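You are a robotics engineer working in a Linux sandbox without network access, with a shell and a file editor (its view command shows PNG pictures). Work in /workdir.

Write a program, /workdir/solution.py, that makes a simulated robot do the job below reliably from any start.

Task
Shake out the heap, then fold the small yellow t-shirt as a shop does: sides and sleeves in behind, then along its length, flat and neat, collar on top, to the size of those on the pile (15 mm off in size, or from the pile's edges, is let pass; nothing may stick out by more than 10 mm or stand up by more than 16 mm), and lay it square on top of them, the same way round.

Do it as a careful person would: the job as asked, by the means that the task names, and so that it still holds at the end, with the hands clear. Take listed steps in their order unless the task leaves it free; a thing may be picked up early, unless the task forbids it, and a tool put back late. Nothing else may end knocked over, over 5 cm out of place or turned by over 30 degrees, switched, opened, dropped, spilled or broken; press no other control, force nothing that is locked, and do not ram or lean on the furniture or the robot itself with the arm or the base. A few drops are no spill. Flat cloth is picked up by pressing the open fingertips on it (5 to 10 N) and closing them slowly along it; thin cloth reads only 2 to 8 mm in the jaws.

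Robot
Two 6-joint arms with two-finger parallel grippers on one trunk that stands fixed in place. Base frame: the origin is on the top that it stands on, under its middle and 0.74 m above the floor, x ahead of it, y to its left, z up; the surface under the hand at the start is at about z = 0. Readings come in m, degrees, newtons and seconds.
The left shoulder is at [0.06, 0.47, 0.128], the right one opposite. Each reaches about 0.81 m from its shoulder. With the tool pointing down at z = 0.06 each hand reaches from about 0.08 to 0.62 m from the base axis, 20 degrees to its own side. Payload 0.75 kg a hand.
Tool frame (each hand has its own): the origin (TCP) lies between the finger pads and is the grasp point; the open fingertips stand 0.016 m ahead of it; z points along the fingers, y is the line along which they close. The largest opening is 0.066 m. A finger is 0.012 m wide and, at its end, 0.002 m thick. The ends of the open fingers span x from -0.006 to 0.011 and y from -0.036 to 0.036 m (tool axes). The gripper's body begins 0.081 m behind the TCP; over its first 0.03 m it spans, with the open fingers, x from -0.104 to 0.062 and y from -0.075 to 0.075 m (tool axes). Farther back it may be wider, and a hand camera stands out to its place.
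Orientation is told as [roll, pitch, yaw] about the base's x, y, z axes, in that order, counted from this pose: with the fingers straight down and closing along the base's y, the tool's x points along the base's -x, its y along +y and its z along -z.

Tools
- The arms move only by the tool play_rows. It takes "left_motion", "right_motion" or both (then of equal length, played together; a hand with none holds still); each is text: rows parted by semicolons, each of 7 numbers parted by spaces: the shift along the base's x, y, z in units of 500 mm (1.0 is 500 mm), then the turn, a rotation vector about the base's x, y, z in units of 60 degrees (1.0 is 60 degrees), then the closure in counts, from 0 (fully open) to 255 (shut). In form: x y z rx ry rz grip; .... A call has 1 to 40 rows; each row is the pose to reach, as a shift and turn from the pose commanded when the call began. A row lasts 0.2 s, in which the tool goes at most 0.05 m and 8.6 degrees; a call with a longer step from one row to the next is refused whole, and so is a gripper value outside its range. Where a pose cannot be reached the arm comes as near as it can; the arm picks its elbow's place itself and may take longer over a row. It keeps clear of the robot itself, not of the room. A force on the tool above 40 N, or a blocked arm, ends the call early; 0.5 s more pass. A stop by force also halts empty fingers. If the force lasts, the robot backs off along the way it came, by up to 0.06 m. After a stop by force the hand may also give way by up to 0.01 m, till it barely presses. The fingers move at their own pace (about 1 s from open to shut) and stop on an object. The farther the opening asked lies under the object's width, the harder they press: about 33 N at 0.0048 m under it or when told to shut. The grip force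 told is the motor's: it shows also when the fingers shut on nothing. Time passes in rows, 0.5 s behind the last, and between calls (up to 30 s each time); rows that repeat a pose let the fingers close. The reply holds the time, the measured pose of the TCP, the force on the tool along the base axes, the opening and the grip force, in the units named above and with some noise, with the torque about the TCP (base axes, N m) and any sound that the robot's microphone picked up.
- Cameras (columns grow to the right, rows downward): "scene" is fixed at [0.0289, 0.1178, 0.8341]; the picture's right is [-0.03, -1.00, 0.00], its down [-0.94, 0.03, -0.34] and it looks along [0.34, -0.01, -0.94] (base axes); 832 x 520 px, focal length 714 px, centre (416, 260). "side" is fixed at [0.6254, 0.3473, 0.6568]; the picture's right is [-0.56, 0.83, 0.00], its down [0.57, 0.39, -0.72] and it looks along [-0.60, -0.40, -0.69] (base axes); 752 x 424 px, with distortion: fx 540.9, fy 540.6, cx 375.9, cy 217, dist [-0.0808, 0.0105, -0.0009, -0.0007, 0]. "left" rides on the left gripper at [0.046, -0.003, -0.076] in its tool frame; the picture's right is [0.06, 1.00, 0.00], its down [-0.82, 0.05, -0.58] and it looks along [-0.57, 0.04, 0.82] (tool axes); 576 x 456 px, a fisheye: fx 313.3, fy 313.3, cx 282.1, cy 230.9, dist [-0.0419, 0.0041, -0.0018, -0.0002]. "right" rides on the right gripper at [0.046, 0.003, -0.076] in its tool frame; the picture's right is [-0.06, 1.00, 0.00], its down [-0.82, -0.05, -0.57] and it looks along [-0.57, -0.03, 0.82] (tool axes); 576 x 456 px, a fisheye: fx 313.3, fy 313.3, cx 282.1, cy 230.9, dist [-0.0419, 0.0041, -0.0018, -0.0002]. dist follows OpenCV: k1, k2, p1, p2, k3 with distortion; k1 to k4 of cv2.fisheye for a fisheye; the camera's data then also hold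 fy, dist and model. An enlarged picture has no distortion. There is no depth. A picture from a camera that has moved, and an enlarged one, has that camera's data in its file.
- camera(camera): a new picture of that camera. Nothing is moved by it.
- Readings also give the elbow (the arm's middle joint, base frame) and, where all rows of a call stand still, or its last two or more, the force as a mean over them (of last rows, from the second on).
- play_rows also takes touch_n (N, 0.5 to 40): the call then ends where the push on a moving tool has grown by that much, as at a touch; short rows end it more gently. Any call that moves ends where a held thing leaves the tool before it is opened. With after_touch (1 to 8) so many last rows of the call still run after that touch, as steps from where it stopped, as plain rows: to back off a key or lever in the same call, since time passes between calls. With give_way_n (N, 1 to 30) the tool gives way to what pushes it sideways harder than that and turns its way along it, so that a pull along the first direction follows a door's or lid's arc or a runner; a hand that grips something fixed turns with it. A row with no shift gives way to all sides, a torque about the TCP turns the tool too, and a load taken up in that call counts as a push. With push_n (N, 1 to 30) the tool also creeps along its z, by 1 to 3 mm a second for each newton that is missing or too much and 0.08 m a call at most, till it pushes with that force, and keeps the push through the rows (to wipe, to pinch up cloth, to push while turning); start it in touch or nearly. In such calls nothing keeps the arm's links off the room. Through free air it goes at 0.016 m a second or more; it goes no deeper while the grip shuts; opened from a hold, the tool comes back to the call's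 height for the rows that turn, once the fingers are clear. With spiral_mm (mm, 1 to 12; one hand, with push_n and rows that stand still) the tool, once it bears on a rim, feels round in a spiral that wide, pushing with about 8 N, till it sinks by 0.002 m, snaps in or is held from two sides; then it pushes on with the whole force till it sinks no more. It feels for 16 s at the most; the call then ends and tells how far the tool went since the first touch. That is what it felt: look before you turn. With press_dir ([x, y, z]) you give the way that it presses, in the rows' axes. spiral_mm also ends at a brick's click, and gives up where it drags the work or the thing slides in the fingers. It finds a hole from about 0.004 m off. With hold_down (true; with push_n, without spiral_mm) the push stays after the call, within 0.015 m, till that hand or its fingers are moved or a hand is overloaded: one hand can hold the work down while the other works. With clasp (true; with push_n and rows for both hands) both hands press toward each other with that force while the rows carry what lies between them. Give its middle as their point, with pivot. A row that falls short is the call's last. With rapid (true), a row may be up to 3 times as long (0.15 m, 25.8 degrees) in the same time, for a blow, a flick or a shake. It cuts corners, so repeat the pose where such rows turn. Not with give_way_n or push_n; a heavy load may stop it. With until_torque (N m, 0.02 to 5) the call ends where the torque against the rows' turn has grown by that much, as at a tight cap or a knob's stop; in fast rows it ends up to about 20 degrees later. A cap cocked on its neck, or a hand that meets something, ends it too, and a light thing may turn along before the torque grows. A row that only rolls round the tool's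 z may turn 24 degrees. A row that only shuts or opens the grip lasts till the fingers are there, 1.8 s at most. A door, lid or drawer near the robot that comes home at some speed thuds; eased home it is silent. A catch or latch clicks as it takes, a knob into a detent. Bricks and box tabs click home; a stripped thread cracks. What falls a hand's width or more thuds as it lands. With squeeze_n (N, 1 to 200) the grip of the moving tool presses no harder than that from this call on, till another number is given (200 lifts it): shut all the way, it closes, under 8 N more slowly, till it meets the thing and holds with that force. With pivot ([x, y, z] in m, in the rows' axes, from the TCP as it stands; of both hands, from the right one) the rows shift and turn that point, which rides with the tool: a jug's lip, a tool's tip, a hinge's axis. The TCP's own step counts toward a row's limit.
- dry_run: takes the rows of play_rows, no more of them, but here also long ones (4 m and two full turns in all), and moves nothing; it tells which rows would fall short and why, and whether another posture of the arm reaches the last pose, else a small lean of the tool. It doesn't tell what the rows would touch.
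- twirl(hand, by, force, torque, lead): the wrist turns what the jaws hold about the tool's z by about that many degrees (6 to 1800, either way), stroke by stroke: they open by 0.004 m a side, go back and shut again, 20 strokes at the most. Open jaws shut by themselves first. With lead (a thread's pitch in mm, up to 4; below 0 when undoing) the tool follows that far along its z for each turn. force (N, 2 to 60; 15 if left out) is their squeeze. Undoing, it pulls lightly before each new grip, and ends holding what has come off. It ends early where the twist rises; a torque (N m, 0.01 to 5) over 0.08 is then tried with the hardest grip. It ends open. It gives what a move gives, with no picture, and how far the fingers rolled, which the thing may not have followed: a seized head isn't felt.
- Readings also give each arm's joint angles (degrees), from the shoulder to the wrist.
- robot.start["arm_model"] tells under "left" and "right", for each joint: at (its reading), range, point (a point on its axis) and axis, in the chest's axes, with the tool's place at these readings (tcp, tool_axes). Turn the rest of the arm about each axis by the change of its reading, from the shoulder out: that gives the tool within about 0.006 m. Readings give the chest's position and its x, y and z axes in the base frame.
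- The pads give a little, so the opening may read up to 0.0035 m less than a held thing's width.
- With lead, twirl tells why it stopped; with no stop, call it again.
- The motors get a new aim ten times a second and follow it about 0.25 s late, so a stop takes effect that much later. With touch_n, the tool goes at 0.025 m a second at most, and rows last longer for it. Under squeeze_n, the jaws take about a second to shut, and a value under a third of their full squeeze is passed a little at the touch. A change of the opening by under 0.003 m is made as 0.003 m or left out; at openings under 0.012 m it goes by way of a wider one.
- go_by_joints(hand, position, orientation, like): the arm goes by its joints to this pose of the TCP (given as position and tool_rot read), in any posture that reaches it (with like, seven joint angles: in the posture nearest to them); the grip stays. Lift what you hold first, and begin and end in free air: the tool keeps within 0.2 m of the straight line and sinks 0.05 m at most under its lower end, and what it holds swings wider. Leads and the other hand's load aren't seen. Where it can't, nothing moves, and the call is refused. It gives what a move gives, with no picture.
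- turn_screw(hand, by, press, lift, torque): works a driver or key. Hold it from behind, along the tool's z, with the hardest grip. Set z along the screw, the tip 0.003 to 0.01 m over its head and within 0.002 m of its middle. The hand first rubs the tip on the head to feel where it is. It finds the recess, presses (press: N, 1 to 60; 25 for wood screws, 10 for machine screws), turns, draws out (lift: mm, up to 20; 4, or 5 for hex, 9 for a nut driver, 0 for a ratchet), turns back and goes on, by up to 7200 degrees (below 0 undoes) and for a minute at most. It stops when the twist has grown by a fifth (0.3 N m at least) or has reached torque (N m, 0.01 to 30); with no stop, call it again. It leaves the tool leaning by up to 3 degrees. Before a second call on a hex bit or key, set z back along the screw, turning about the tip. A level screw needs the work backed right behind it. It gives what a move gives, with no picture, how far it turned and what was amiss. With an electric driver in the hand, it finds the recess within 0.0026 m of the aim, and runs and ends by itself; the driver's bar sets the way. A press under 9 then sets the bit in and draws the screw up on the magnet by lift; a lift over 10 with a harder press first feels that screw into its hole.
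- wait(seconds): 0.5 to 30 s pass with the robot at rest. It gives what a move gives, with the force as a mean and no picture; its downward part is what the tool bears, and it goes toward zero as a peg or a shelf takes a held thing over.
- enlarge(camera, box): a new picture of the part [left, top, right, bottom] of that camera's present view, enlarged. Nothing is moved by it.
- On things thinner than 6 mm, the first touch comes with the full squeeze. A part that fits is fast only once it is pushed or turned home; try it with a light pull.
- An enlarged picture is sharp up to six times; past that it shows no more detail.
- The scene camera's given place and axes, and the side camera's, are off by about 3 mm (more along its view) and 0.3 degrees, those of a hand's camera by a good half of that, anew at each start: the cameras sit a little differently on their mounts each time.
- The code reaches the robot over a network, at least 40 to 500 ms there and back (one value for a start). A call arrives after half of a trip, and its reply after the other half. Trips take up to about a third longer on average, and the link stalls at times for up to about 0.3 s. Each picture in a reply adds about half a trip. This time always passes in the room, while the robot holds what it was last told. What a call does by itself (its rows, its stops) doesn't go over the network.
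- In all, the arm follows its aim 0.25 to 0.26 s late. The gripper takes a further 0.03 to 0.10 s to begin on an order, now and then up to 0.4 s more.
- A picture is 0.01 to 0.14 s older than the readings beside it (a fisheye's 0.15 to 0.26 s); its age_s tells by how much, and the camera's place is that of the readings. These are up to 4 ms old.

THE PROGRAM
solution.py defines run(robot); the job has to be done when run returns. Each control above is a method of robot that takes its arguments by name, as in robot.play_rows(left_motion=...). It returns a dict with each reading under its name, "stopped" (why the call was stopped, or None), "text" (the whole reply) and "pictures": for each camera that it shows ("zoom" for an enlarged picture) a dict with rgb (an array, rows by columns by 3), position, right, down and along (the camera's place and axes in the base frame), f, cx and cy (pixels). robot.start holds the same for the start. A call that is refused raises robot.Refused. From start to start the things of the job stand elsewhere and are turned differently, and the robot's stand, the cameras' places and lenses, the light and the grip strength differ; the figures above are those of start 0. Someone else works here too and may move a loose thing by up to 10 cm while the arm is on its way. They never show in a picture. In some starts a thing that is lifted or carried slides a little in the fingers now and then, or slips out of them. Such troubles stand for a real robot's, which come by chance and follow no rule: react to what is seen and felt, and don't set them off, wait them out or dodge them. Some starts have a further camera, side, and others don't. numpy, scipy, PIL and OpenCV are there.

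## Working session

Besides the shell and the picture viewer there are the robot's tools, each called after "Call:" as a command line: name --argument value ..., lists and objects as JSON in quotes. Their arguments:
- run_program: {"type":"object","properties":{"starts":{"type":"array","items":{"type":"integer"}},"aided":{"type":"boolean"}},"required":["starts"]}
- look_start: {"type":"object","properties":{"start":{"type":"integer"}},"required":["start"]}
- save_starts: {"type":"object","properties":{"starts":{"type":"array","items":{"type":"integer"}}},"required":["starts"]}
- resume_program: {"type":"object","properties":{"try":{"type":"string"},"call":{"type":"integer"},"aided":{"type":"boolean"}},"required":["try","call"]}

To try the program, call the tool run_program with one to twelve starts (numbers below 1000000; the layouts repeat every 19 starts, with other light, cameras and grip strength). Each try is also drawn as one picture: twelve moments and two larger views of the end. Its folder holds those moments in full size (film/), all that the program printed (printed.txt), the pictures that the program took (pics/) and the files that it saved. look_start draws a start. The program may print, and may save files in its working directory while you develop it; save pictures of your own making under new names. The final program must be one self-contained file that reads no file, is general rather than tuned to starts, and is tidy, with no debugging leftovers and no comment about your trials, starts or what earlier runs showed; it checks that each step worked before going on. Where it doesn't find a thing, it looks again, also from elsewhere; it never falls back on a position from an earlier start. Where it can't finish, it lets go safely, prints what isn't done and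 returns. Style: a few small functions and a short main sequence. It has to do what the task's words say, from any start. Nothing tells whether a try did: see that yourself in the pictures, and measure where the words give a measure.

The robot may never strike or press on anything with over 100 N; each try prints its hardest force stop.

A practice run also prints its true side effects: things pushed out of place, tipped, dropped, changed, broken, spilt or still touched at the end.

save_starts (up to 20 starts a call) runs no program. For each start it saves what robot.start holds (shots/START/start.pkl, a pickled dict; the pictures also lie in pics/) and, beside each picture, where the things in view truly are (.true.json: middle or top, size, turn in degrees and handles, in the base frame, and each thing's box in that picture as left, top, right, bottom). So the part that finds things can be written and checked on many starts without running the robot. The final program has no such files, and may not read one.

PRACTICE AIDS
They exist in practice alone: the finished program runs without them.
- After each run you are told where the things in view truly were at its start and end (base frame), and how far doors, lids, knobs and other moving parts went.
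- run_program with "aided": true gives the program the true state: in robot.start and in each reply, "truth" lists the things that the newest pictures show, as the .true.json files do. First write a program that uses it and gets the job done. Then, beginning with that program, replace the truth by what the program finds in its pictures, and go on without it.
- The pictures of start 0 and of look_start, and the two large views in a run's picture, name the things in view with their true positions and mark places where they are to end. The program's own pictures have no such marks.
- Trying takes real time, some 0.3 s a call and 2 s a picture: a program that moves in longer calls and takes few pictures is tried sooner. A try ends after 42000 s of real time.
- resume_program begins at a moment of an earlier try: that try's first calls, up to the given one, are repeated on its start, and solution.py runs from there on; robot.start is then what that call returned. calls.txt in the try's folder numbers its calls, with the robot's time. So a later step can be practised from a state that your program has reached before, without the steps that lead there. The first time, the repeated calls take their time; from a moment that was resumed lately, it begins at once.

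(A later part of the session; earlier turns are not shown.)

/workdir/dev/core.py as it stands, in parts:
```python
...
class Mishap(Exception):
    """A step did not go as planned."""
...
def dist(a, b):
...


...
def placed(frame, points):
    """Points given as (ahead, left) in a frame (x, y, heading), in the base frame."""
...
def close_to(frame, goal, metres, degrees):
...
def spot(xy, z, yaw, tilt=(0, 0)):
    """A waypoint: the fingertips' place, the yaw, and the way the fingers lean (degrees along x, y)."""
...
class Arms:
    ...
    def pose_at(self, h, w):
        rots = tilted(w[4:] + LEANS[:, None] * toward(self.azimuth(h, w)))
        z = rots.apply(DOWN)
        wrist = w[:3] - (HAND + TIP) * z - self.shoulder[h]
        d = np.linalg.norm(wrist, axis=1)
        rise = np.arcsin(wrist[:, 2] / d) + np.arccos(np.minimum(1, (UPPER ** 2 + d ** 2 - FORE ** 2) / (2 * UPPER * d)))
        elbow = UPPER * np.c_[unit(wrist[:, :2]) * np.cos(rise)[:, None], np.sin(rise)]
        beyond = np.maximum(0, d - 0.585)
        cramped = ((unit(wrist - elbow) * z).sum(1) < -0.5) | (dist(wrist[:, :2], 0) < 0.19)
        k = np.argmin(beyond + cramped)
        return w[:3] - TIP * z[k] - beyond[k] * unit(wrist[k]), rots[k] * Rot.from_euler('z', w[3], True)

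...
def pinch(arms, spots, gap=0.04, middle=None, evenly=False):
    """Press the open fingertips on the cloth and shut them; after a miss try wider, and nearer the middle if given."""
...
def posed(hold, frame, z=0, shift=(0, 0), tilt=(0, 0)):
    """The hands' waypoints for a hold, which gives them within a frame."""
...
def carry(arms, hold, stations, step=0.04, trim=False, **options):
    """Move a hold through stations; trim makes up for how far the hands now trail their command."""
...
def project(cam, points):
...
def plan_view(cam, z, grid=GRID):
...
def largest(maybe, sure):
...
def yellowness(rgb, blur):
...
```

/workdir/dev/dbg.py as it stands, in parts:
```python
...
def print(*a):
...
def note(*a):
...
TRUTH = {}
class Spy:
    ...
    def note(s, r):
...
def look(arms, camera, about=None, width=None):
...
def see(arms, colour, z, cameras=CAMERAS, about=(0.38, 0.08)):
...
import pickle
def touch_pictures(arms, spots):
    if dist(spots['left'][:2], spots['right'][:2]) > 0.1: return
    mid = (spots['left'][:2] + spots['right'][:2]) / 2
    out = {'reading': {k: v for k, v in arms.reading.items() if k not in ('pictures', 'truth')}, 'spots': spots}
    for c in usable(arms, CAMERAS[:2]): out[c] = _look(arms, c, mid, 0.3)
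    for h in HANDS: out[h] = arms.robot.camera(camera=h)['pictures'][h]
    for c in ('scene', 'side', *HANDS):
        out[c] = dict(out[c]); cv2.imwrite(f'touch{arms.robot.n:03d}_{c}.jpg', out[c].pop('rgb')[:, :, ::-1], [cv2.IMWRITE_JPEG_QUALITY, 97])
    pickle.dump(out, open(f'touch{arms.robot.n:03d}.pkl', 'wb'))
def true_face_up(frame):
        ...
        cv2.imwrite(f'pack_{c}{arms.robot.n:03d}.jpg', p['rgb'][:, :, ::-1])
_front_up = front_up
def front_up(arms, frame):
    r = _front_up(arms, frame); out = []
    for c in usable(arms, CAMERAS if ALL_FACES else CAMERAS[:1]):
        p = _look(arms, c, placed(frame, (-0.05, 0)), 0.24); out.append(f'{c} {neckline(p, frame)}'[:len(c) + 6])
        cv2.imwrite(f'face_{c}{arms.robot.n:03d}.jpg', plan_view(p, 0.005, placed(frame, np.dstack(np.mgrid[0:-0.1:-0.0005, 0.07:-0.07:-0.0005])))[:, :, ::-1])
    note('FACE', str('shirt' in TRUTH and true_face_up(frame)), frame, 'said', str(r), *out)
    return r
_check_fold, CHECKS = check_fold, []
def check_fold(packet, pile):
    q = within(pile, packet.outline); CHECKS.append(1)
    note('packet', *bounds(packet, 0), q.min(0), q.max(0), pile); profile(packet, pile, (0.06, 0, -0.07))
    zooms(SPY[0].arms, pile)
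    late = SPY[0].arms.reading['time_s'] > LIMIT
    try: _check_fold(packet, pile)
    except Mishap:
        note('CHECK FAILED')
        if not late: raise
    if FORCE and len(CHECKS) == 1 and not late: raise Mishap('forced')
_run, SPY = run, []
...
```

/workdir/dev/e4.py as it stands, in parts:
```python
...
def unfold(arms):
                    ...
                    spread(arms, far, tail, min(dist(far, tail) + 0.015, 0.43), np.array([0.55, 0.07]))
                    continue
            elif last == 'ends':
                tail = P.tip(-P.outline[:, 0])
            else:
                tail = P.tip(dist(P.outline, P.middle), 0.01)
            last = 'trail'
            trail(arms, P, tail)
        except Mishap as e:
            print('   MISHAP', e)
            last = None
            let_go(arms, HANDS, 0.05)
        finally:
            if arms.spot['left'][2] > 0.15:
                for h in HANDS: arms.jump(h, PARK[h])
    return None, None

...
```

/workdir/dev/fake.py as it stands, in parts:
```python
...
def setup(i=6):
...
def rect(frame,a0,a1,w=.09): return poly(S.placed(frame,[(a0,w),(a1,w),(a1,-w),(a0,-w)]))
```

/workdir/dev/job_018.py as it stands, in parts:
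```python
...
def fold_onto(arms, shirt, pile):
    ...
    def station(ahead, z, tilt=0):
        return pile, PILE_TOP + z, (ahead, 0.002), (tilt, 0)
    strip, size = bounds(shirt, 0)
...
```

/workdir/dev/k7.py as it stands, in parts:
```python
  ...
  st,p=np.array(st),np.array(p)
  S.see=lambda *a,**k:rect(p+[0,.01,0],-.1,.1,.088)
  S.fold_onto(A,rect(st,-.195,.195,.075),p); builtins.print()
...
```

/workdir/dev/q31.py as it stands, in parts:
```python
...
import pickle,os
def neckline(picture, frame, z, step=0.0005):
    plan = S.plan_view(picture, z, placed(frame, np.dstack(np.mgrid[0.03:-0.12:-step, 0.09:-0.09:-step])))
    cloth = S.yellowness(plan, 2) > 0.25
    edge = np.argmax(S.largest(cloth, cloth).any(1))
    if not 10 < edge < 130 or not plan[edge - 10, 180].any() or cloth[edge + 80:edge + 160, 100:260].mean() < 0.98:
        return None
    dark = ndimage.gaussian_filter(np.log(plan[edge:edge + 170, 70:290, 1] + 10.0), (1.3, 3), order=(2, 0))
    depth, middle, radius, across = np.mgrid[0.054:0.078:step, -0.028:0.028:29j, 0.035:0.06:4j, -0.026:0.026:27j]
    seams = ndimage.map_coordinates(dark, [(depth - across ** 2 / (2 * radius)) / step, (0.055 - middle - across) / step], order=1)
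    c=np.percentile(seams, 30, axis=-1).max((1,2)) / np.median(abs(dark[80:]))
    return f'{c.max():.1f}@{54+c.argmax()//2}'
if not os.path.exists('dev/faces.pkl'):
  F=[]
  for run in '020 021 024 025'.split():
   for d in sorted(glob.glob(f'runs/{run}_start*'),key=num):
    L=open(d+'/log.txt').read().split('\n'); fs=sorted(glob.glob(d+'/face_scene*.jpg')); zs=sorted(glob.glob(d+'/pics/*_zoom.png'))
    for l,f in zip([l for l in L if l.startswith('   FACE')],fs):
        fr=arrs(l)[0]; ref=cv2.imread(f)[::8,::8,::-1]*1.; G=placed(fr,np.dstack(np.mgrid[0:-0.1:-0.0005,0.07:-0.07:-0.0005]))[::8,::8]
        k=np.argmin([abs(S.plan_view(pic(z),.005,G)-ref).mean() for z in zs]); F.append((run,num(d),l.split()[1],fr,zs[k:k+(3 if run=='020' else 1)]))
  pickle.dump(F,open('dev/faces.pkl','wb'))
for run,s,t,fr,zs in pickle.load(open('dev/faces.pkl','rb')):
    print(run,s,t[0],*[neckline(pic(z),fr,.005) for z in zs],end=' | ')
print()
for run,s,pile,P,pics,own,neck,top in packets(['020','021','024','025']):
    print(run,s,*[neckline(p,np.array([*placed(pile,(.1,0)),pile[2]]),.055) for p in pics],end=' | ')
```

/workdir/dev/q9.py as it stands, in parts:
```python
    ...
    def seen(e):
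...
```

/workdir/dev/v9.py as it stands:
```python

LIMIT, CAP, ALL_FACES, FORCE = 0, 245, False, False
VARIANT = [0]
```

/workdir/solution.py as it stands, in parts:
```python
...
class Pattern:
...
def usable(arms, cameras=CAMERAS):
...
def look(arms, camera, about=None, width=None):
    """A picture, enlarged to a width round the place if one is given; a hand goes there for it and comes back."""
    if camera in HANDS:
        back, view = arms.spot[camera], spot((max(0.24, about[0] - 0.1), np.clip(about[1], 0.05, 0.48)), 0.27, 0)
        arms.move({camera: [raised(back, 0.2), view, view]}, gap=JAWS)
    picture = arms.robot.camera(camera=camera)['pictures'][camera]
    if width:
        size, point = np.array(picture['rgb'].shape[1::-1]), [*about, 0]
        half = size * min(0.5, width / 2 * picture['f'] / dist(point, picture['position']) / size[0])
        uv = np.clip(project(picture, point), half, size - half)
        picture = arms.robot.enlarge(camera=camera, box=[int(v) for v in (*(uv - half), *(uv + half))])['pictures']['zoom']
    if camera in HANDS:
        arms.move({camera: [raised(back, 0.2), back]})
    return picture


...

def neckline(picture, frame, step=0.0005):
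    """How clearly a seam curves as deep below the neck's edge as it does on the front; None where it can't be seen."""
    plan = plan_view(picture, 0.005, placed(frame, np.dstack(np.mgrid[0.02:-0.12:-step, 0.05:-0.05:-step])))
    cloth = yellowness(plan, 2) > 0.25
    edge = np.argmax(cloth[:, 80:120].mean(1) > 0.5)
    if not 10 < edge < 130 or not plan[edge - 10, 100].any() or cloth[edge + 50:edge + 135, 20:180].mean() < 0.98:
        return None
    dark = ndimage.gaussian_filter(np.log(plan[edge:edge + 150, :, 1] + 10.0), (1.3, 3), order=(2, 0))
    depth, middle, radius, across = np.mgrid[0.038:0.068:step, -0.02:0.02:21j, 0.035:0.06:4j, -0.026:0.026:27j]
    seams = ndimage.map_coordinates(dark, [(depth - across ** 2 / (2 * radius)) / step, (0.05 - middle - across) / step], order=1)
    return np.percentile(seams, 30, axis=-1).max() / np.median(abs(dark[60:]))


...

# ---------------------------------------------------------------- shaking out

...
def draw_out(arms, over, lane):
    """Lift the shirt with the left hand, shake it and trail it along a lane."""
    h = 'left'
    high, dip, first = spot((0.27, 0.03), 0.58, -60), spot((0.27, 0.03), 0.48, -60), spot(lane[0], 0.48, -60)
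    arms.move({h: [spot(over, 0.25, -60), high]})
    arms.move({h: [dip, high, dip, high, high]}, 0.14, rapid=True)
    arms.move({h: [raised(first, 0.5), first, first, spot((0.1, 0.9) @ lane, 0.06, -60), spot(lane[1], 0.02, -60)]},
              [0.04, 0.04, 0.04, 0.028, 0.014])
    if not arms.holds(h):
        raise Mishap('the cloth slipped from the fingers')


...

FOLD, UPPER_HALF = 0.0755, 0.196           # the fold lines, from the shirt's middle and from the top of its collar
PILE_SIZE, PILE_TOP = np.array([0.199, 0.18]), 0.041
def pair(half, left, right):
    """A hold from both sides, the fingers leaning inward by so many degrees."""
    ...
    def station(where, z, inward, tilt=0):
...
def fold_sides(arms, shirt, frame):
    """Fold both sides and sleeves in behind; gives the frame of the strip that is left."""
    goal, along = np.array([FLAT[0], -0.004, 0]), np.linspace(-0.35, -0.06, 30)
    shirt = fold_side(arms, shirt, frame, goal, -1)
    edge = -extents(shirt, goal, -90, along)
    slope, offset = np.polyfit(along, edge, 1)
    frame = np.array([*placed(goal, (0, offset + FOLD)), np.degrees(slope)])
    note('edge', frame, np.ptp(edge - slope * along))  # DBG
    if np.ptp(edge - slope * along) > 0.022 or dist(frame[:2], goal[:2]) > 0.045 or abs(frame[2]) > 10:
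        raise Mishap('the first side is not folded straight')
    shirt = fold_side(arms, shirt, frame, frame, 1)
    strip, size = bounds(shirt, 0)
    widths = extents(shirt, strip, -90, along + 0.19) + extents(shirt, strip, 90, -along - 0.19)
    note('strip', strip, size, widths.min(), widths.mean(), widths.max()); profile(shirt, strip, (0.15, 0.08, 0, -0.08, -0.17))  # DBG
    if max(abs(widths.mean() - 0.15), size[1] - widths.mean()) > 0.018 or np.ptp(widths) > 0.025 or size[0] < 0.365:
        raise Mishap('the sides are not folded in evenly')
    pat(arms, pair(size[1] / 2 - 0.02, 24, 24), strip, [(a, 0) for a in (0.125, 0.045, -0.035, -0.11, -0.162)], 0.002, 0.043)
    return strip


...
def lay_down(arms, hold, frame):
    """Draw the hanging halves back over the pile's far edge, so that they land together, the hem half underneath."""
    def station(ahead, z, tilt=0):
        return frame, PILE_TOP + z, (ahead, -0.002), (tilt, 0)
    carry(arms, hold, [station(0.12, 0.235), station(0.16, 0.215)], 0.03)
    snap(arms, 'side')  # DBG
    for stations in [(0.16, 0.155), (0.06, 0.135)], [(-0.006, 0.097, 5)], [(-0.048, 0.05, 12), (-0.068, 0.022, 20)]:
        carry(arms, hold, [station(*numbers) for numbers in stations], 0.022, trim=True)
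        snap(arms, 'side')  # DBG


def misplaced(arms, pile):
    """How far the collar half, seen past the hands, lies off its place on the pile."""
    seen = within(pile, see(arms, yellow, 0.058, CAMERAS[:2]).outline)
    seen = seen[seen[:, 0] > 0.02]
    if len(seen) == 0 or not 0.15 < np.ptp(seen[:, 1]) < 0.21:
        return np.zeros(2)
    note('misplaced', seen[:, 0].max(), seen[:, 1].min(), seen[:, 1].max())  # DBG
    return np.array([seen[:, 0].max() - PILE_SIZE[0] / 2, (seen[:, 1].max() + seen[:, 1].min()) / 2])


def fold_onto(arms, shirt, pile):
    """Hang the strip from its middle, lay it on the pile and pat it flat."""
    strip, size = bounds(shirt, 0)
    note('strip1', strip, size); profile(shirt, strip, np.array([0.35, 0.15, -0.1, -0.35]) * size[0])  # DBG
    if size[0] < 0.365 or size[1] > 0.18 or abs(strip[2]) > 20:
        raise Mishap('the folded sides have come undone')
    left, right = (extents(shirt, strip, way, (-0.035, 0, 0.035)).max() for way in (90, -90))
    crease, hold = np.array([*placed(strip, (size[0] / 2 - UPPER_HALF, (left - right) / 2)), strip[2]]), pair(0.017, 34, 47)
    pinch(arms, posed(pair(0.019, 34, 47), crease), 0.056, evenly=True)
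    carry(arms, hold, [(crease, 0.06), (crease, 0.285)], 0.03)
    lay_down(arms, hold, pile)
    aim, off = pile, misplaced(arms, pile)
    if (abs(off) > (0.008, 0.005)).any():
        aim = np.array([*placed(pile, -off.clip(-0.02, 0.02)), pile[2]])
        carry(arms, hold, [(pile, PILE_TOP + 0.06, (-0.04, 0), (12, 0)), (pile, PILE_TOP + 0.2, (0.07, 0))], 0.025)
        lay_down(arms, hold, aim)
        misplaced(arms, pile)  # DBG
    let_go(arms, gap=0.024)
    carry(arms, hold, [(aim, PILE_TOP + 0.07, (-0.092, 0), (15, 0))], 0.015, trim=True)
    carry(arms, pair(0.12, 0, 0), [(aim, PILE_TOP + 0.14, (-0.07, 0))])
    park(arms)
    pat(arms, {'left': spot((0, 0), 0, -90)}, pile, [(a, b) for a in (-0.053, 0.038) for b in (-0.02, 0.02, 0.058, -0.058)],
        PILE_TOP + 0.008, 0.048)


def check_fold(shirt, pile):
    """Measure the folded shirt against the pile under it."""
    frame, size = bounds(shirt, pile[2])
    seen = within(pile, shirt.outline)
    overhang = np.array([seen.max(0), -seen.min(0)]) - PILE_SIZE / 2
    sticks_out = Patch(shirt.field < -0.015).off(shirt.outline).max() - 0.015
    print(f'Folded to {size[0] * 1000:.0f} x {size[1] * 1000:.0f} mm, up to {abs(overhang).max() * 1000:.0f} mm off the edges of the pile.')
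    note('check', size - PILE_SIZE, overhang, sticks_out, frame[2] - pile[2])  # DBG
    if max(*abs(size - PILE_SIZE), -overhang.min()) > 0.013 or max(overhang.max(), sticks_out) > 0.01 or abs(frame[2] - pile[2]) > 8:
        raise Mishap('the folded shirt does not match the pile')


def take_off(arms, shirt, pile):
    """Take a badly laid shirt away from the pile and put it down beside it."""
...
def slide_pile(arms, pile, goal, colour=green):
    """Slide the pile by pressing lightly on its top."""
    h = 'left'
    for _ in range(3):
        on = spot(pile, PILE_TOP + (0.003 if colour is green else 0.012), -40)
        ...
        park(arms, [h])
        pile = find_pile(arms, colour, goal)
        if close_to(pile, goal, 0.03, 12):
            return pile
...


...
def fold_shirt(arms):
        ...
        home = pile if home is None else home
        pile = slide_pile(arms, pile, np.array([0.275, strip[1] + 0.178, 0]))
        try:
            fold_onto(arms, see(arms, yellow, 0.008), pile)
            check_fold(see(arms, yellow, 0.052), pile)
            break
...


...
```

```bash
cd /workdir; cp dev/job.py dev/job_025.py; python3 - <<'E'
s=open('dev/job.py').read()
a=s.index('def neckline'); b=s.index('# ---------------------------------------------------------------- shaking out')
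s=s[:a]+'''def neckline(picture, frame, z, step=0.0005):
    """How clearly a seam curves as deep below the shirt's far end as the collar's does in front; None where it can't be seen."""
    plan = plan_view(picture, z, placed(frame, np.dstack(np.mgrid[0.03:-0.12:-step, 0.09:-0.09:-step])))
    cloth = yellowness(plan, 2) > 0.25
    edge = np.argmax(largest(cloth, cloth).any(1))
    if not 10 < edge < 130 or not plan[edge - 10, 180].any() or cloth[edge + 80:edge + 160, 100:260].mean() < 0.98:
        return None
    dark = ndimage.gaussian_filter(np.log(plan[edge:edge + 170, 70:290, 1] + 10.0), (1.3, 3), order=(2, 0))
    depth, middle, radius, across = np.mgrid[0.053:0.079:step, -0.028:0.028:29j, 0.035:0.06:4j, -0.026:0.026:27j]
    seams = ndimage.map_coordinates(dark, [(depth - across ** 2 / (2 * radius)) / step, (0.055 - middle - across) / step], order=1)
    return np.percentile(seams, 30, axis=-1).max() / np.median(abs(dark[80:]))


def collar_on_top(arms, frame, z):
    """Whether the front of the collar shows, with no cloth beyond it; the frame lies at the collar's top."""
    for camera in usable(arms):
        clearness = neckline(look(arms, camera, [*placed(frame, (-0.05, 0)), z], 0.3), frame, z)
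        note('collar', camera, str(clearness)[:5])  # DBG
        if clearness is not None:
            return clearness > 3
    raise Mishap('the collar is not in sight')


'''+s[b:]
s=s.replace("""        size, point = np.array(picture['rgb'].shape[1::-1]), [*about, 0]
        half = size * min(0.5, width / 2 * picture['f'] / dist(point, picture['position']) / size[0])
        uv = np.clip(project(picture, point), half, size - half)""","""        size = np.array(picture['rgb'].shape[1::-1])
        half = size * min(0.5, width / 2 * picture['f'] / dist(about, picture['position']) / size[0])
        uv = np.clip(project(picture, about), half, size - half)""")
s=s.replace("front_up(arms, frame)","collar_on_top(arms, frame, 0.005)")
s=s.replace("FOLD, UPPER_HALF = 0.0755, 0.196 ","FOLD, UPPER_HALF = 0.0785, 0.205 ").replace("abs(widths.mean() - 0.15),","abs(widths.mean() - 0.155),").replace("size[1] > 0.18 or","size[1] > 0.185 or")
s=s.replace("(ahead, -0.002), (tilt, 0)","(ahead, 0.002), (tilt, 0)")
s=s.replace("[station(0.12, 0.235), station(0.16, 0.215)]","[station(0.115, 0.24), station(0.148, 0.222)]")
s=s.replace("[(0.16, 0.155), (0.06, 0.135)], [(-0.006, 0.097, 5)], [(-0.048, 0.05, 12), (-0.068, 0.022, 20)]","[(0.15, 0.172), (0.06, 0.14)], [(-0.008, 0.099, 5)], [(-0.053, 0.05, 12), (-0.073, 0.022, 20)]")
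s=s.replace("""    return np.array([seen[:, 0].max() - PILE_SIZE[0] / 2, (seen[:, 1].max() + seen[:, 1].min()) / 2])""",
"""    return np.array([0.75 * (seen[:, 0].max() - 0.102), (seen[:, 1].max() + seen[:, 1].min()) / 2 + 0.002])""")
s=s.replace("pair(0.017, 34, 47)\n    pinch(arms, posed(pair(0.019, 34, 47), crease), 0.056, evenly=True)","pair(0.02, 34, 47)\n    pinch(arms, posed(hold, crease), 0.056, evenly=True)")
s=s.replace("if (abs(off) > (0.008, 0.005)).any():","if abs(off).max() > 0.004:")
s=s.replace("carry(arms, hold, [(aim, PILE_TOP + 0.07, (-0.092, 0), (15, 0))], 0.015, trim=True)","carry(arms, pair(0.03, 34, 47), [(aim, PILE_TOP + 0.07, (-0.095, 0), (15, 0))], 0.015, trim=True)")
s=s.replace("def check_fold(shirt, pile):","def check_fold(arms, shirt, pile):").replace("check_fold(see(arms","check_fold(arms, see(arms")
s=s.replace("""        raise Mishap('the folded shirt does not match the pile')
""","""        raise Mishap('the folded shirt does not match the pile')
    if not collar_on_top(arms, np.array([*placed(pile, (PILE_SIZE[0] / 2, 0)), pile[2]]), 0.055):
        raise Mishap('the collar does not lie neatly on top')
""")
s=s.replace("np.array([0.275, strip[1] + 0.178, 0])","np.array([0.3, strip[1] + 0.176, 0])")
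open('dev/job.py','w').write(s)
s=open('dev/core.py').read()
s=s.replace("(dist(wrist[:, :2], 0) < 0.19)","(rise > np.radians(111))")
open('dev/core.py','w').write(s)
s=open('dev/dbg.py').read()
a=s.index('_front_up = front_up'); b=s.index('_check_fold, CHECKS')
s=s[:a]+'''_collar = collar_on_top
def collar_on_top(arms, frame, z):
    r = _collar(arms, frame, z)
    if z < 0.02: note('FACE', str('shirt' in TRUTH and true_face_up(frame)), frame, 'said', str(r))
    return r
'''+s[b:]
s=s.replace("def check_fold(packet, pile)","def check_fold(arms, packet, pile)").replace("_check_fold(packet, pile)","_check_fold(arms, packet, pile)")
s=s.replace("    except Mishap:\n        note('CHECK FAILED')","    except Mishap as e:\n        note('CHECK FAILED', str(e))")
s=s.replace("def touch_pictures(arms, spots):\n","def touch_pictures(arms, spots):\n    return\n")
open('dev/dbg.py','w').write(s)
E
cat dev/core.py dev/job.py dev/dbg.py dev/v9.py > solution.py; sed -i 's/^for st,p in .*/for st,p in [([.32,-.004,0],[.29,.205,-2]),([.32,-.004,0],[.315,.195,3])]:/; s/p+\[0,.01,0\]/p+[0.015,-.015,0]/' dev/k7.py; cd dev; python3 k7.py
```

```text
[0.311 0.016 0.033] [8, 9] [3. 4.] [34.  0. 47.  0.]
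[0.311 0.016 0.014] [5, 9] [35. 48.] [35.  0. 48.  0.]
[0.311 0.016 0.003] [5, 9] [35. 48.] [35.  0. 48.  0.]
[0.311 0.016 0.003] [5, 9] [34. 47.] [35.  0. 48.  0.]
[0.311 0.016 0.003] [7, 9] [34. 47.] [34.  0. 47.  0.]
[0.311 0.016 0.285] [8, 9] [34. 47.] [34.  0. 47.  0.]
[0.439 0.222 0.263] [7, 9] [34. 47.] [34.  0. 77.  0.]
[0.351 0.225 0.17 ] [18, 21] [34. 52.] [34.  0. 74.  0.]
[0.283 0.227 0.129] [5, 7] [34. 47.] [34.  0. 49.  0.]
[0.218 0.23  0.052] [-2, 4] [35. 47.] [39.  0. 51.  0.]
[0.361 0.223 0.241] [0, 4] [34. 47.] [38.  0. 61.  0.]
[0.428 0.234 0.263] [50, 55] [34. 67.] [34.  0. 79.  0.]
[0.34  0.237 0.17 ] [22, 25] [34. 54.] [34.  0. 76.  0.]
[0.272 0.24  0.129] [5, 7] [34. 47.] [34.  0. 51.  0.]
[0.207 0.242 0.052] [-2, 4] [35. 47.] [39.  0. 51.  0.]
[0.207 0.242 0.052] [-2, 4] [39. 51.] [39.  0. 51.  0.]
[0.185 0.251 0.1  ] [-5, 6] [24. 49.] [39.  0. 51.  0.]
[0.213 0.34  0.181] [-3, 6] [ 0. 17.] [20.  0. 42.  0.]
[0.28 0.47 0.2 ] [62, 65] [0. 0.] [ 0.  0. 17.  0.]

[0.311 0.016 0.033] [8, 9] [3. 4.] [34.  0. 47.  0.]
[0.311 0.016 0.014] [5, 9] [35. 48.] [35.  0. 48.  0.]
[0.311 0.016 0.003] [5, 9] [35. 48.] [35.  0. 48.  0.]
[0.311 0.016 0.003] [5, 9] [34. 47.] [35.  0. 48.  0.]
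[0.311 0.016 0.003] [7, 9] [34. 47.] [34.  0. 47.  0.]
[0.311 0.016 0.285] [8, 9] [34. 47.] [34.  0. 47.  0.]
[0.462 0.225 0.263] [7, 9] [34. 47.] [34.  0. 88.  0.]
[0.374 0.22  0.17 ] [30, 31] [34. 57.] [34.  0. 85.  0.]
[0.306 0.217 0.129] [5, 7] [34. 47.] [34.  0. 52.  0.]
[0.241 0.213 0.052] [-2, 4] [35. 47.] [39.  0. 51.  0.]
[0.384 0.219 0.241] [0, 4] [34. 47.] [38.  0. 65.  0.]
[0.451 0.237 0.263] [58, 61] [34. 70.] [34.  0. 92.  0.]
[0.363 0.233 0.17 ] [34, 34] [34. 58.] [34.  0. 89.  0.]
[0.295 0.229 0.129] [5, 7] [34. 47.] [34.  0. 54.  0.]
[0.23  0.226 0.052] [-2, 4] [35. 47.] [39.  0. 51.  0.]
[0.23  0.226 0.052] [-2, 4] [39. 51.] [39.  0. 51.  0.]
[0.208 0.233 0.1  ] [4, 6] [34. 49.] [39.  0. 51.  0.]
[0.228 0.324 0.181] [14, 16] [ 0. 16.] [28.  0. 42.  0.]
[0.28 0.47 0.2 ] [58, 61] [0. 0.] [ 0.  0. 16.  0.]

#16 23.0s/0  | l [218,230,52] e[0,0,11] F[0,1,0] w3.0 | r [216,190,52] e[0,0,11] F[-1,-2,0] w3.0 !! {'left wrist': np.float64(0.151)}
#18 25.9s/0  | l [361,223,241] e[0,0,11] F[0,1,0] w3.0 | r [359,183,241] e[0,0,11] F[-1,-2,0] w3.0 !! {'left wrist': np.float64(0.165)}
#25 33.1s/0  | l [207,242,52] e[0,0,11] F[0,1,0] w3.0 | r [206,202,52] e[0,0,11] F[-1,-2,0] w3.0 !! {'left wrist': np.float64(0.135)}
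#27 34.0s/0 fold_onto/let_go | l [207,242,52] e[0,0,11] F[0,1,0] w24.1 | r [206,202,52] e[0,0,11] F[-1,-2,0] w24.1 !! {'left wrist': np.float64(0.135)}
#28 35.5s/0  | l [185,251,100] e[0,0,11] F[0,1,0] w24.1 | r [183,191,100] e[0,0,11] F[-1,-2,0] w24.1 !! {'left wrist': np.float64(0.159)}
#43 77.1s/1  | l [462,225,263] e[0,0,11] F[0,1,0] w3.0 | r [464,185,263] e[0,0,11] F[-1,-2,0] w3.0 !! {'right far': np.float64(0.768)}
#45 79.4s/1  | l [374,220,170] e[0,0,11] F[0,1,0] w3.0 | r [376,180,170] e[0,0,11] F[-1,-2,0] w3.0 !! {'right far': np.float64(0.761)}
#52 87.4s/1  | l [451,237,263] e[0,0,11] F[0,1,0] w3.0 | r [453,197,263] e[0,0,11] F[-1,-2,0] w3.0 !! {'right far': np.float64(0.773)}
#54 89.7s/1  | l [363,233,170] e[0,0,11] F[0,1,0] w3.0 | r [365,193,170] e[0,0,11] F[-1,-2,0] w3.0 !! {'right far': np.float64(0.765)}
#58 93.1s/1  | l [230,226,52] e[0,0,11] F[0,1,0] w3.0 | r [232,186,52] e[0,0,11] F[-1,-2,0] w3.0 !! {'left wrist': np.float64(0.161)}
#60 94.0s/1 fold_onto/let_go | l [230,226,52] e[0,0,11] F[0,1,0] w24.1 | r [232,186,52] e[0,0,11] F[-1,-2,0] w24.1 !! {'left wrist': np.float64(0.161)}
#61 95.5s/1  | l [208,233,100] e[0,0,11] F[0,1,0] w24.1 | r [211,173,100] e[0,0,11] F[-1,-2,0] w24.1 !! {'left wrist': np.float64(0.159)}
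 119.00000000000001
```

```bash
cd /workdir; python3 - <<'E'
s=open('dev/job.py').read()
s=s.replace("""    h = 'left'
    for _ in range(3):
        on = spot(pile""","""    h = 'left'
    for slack in 0.02, 0.03, 0.036:
        on = spot(pile""").replace("close_to(pile, goal, 0.03, 12)","close_to(pile, goal, slack, 12)")
open('dev/job.py','w').write(s)
E
sed -i 's/= 0, 245, False/= 560, 800, False/' dev/v9.py; cat dev/core.py dev/job.py dev/dbg.py dev/v9.py > solution.py; python3 -c "
print([19*(300+7*i)+k for i,k in enumerate([1,2,3,4,5,6,8,9,18,0,12,17])])"; cd dev; python3 k6.py | tail -5 | cut -c1-200; python3 - <<'E'
from fake import *
A=setup(2); S.SPY.append(A.robot)
try: S.collar_on_top(A,S.FLAT,.005)
except S.Mishap as e: print(e)
p=np.array([.3,.18,0])
try: S.check_fold(A,rect(p,-.1,.1),p)
except S.Mishap as e: print(e)
print(open('log.txt').read()[-900:])
E
```

```text
[5701, 5835, 5969, 6103, 6237, 6371, 6506, 6640, 6782, 6897, 7042, 7180]
#64 123.4s/1 lay_down | l [353,234,170] e[0,0,11] F[0,1,0] w3.0 | r [355,194,170] e[0,0,11] F[-1,-2,0] w3.0 !! {'right far': np.float64(0.762)}
#68 126.8s/1 lay_down | l [220,227,52] e[0,0,11] F[0,1,0] w3.0 | r [222,187,52] e[0,0,11] F[-1,-2,0] w3.0 !! {'left wrist': np.float64(0.154)}
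#70 127.7s/1 fold_onto/let_go | l [220,227,52] e[0,0,11] F[0,1,0] w24.1 | r [222,187,52] e[0,0,11] F[-1,-2,0] w24.1 !! {'left wrist': np.float64(0.154)}
#71 129.2s/1 fold_onto | l [198,234,100] e[0,0,11] F[0,1,0] w24.1 | r [201,174,100] e[0,0,11] F[-1,-2,0] w24.1 !! {'left wrist': np.float64(0.162)}
 152.69999999999996
the collar is not in sightTraceback (most recent call last):
  File "<stdin>", line 6, in <module>
  File "/workdir/solution.py", line 937, in check_fold
    zooms(SPY[0].arms, pile)
    ~~~~~^^^^^^^^^^^^^^^^^^^
  File "/workdir/solution.py", line 926, in zooms
    p = _look(arms, c, pile[:2] + 0.05 / 0.7 * (pile[:2] - FIRST[c]['position'][:2]), 0.42)
                                                           ~~~~~^^^
KeyError: 'scene'
```

```bash
cd /workdir; sed -i "s|pile\[:2\] + 0.05 / 0.7 \* (pile\[:2\] - FIRST\[c\]\['position'\]\[:2\])|[*pile[:2], 0.05]|" dev/dbg.py; cat dev/core.py dev/job.py dev/dbg.py dev/v9.py > solution.py; cd dev; python3 - <<'E'
from fake import *
A=setup(2); S.SPY.append(A.robot)
p=np.array([.3,.18,0])
try: S.check_fold(A,rect(p,-.1,.1),p)
except S.Mishap as e: print(e)
print(open('log.txt').read()[-900:])
E
```

```text
the collar is not in sight
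#1 0.0s/0 setup/jump | l [280,470,200] e[0,0,0] F[0,1,0] w65.9 
#2 0.0s/0 setup/jump | r [200,-300,200] e[0,0,0] F[-1,-2,0] w65.9 
   packet [0.3,0.18,0.0] [0.201,0.18] [-0.1,-0.09] [0.101,0.09] [0.3,0.18,0.0]
   profile [[0.09,-0.09],[0.09,-0.09],[0.09,-0.09]]
Folded to 201 x 180 mm, up to 1 mm off the edges of the pile.
   check [0.002,0.0] [[0.001,0.0],[0.001,0.0]] 0.006 0.0
   collar scene None
   collar side None
#11 2.5s/0 look/look | l [249,180,270] e[0,0,0] F[0,1,0] w66.0 
#14 4.8s/0 look/look | l [280,470,200] e[0,0,0] F[0,1,0] w66.0 
   collar left None
   CHECK FAILED the collar is not in sight
```

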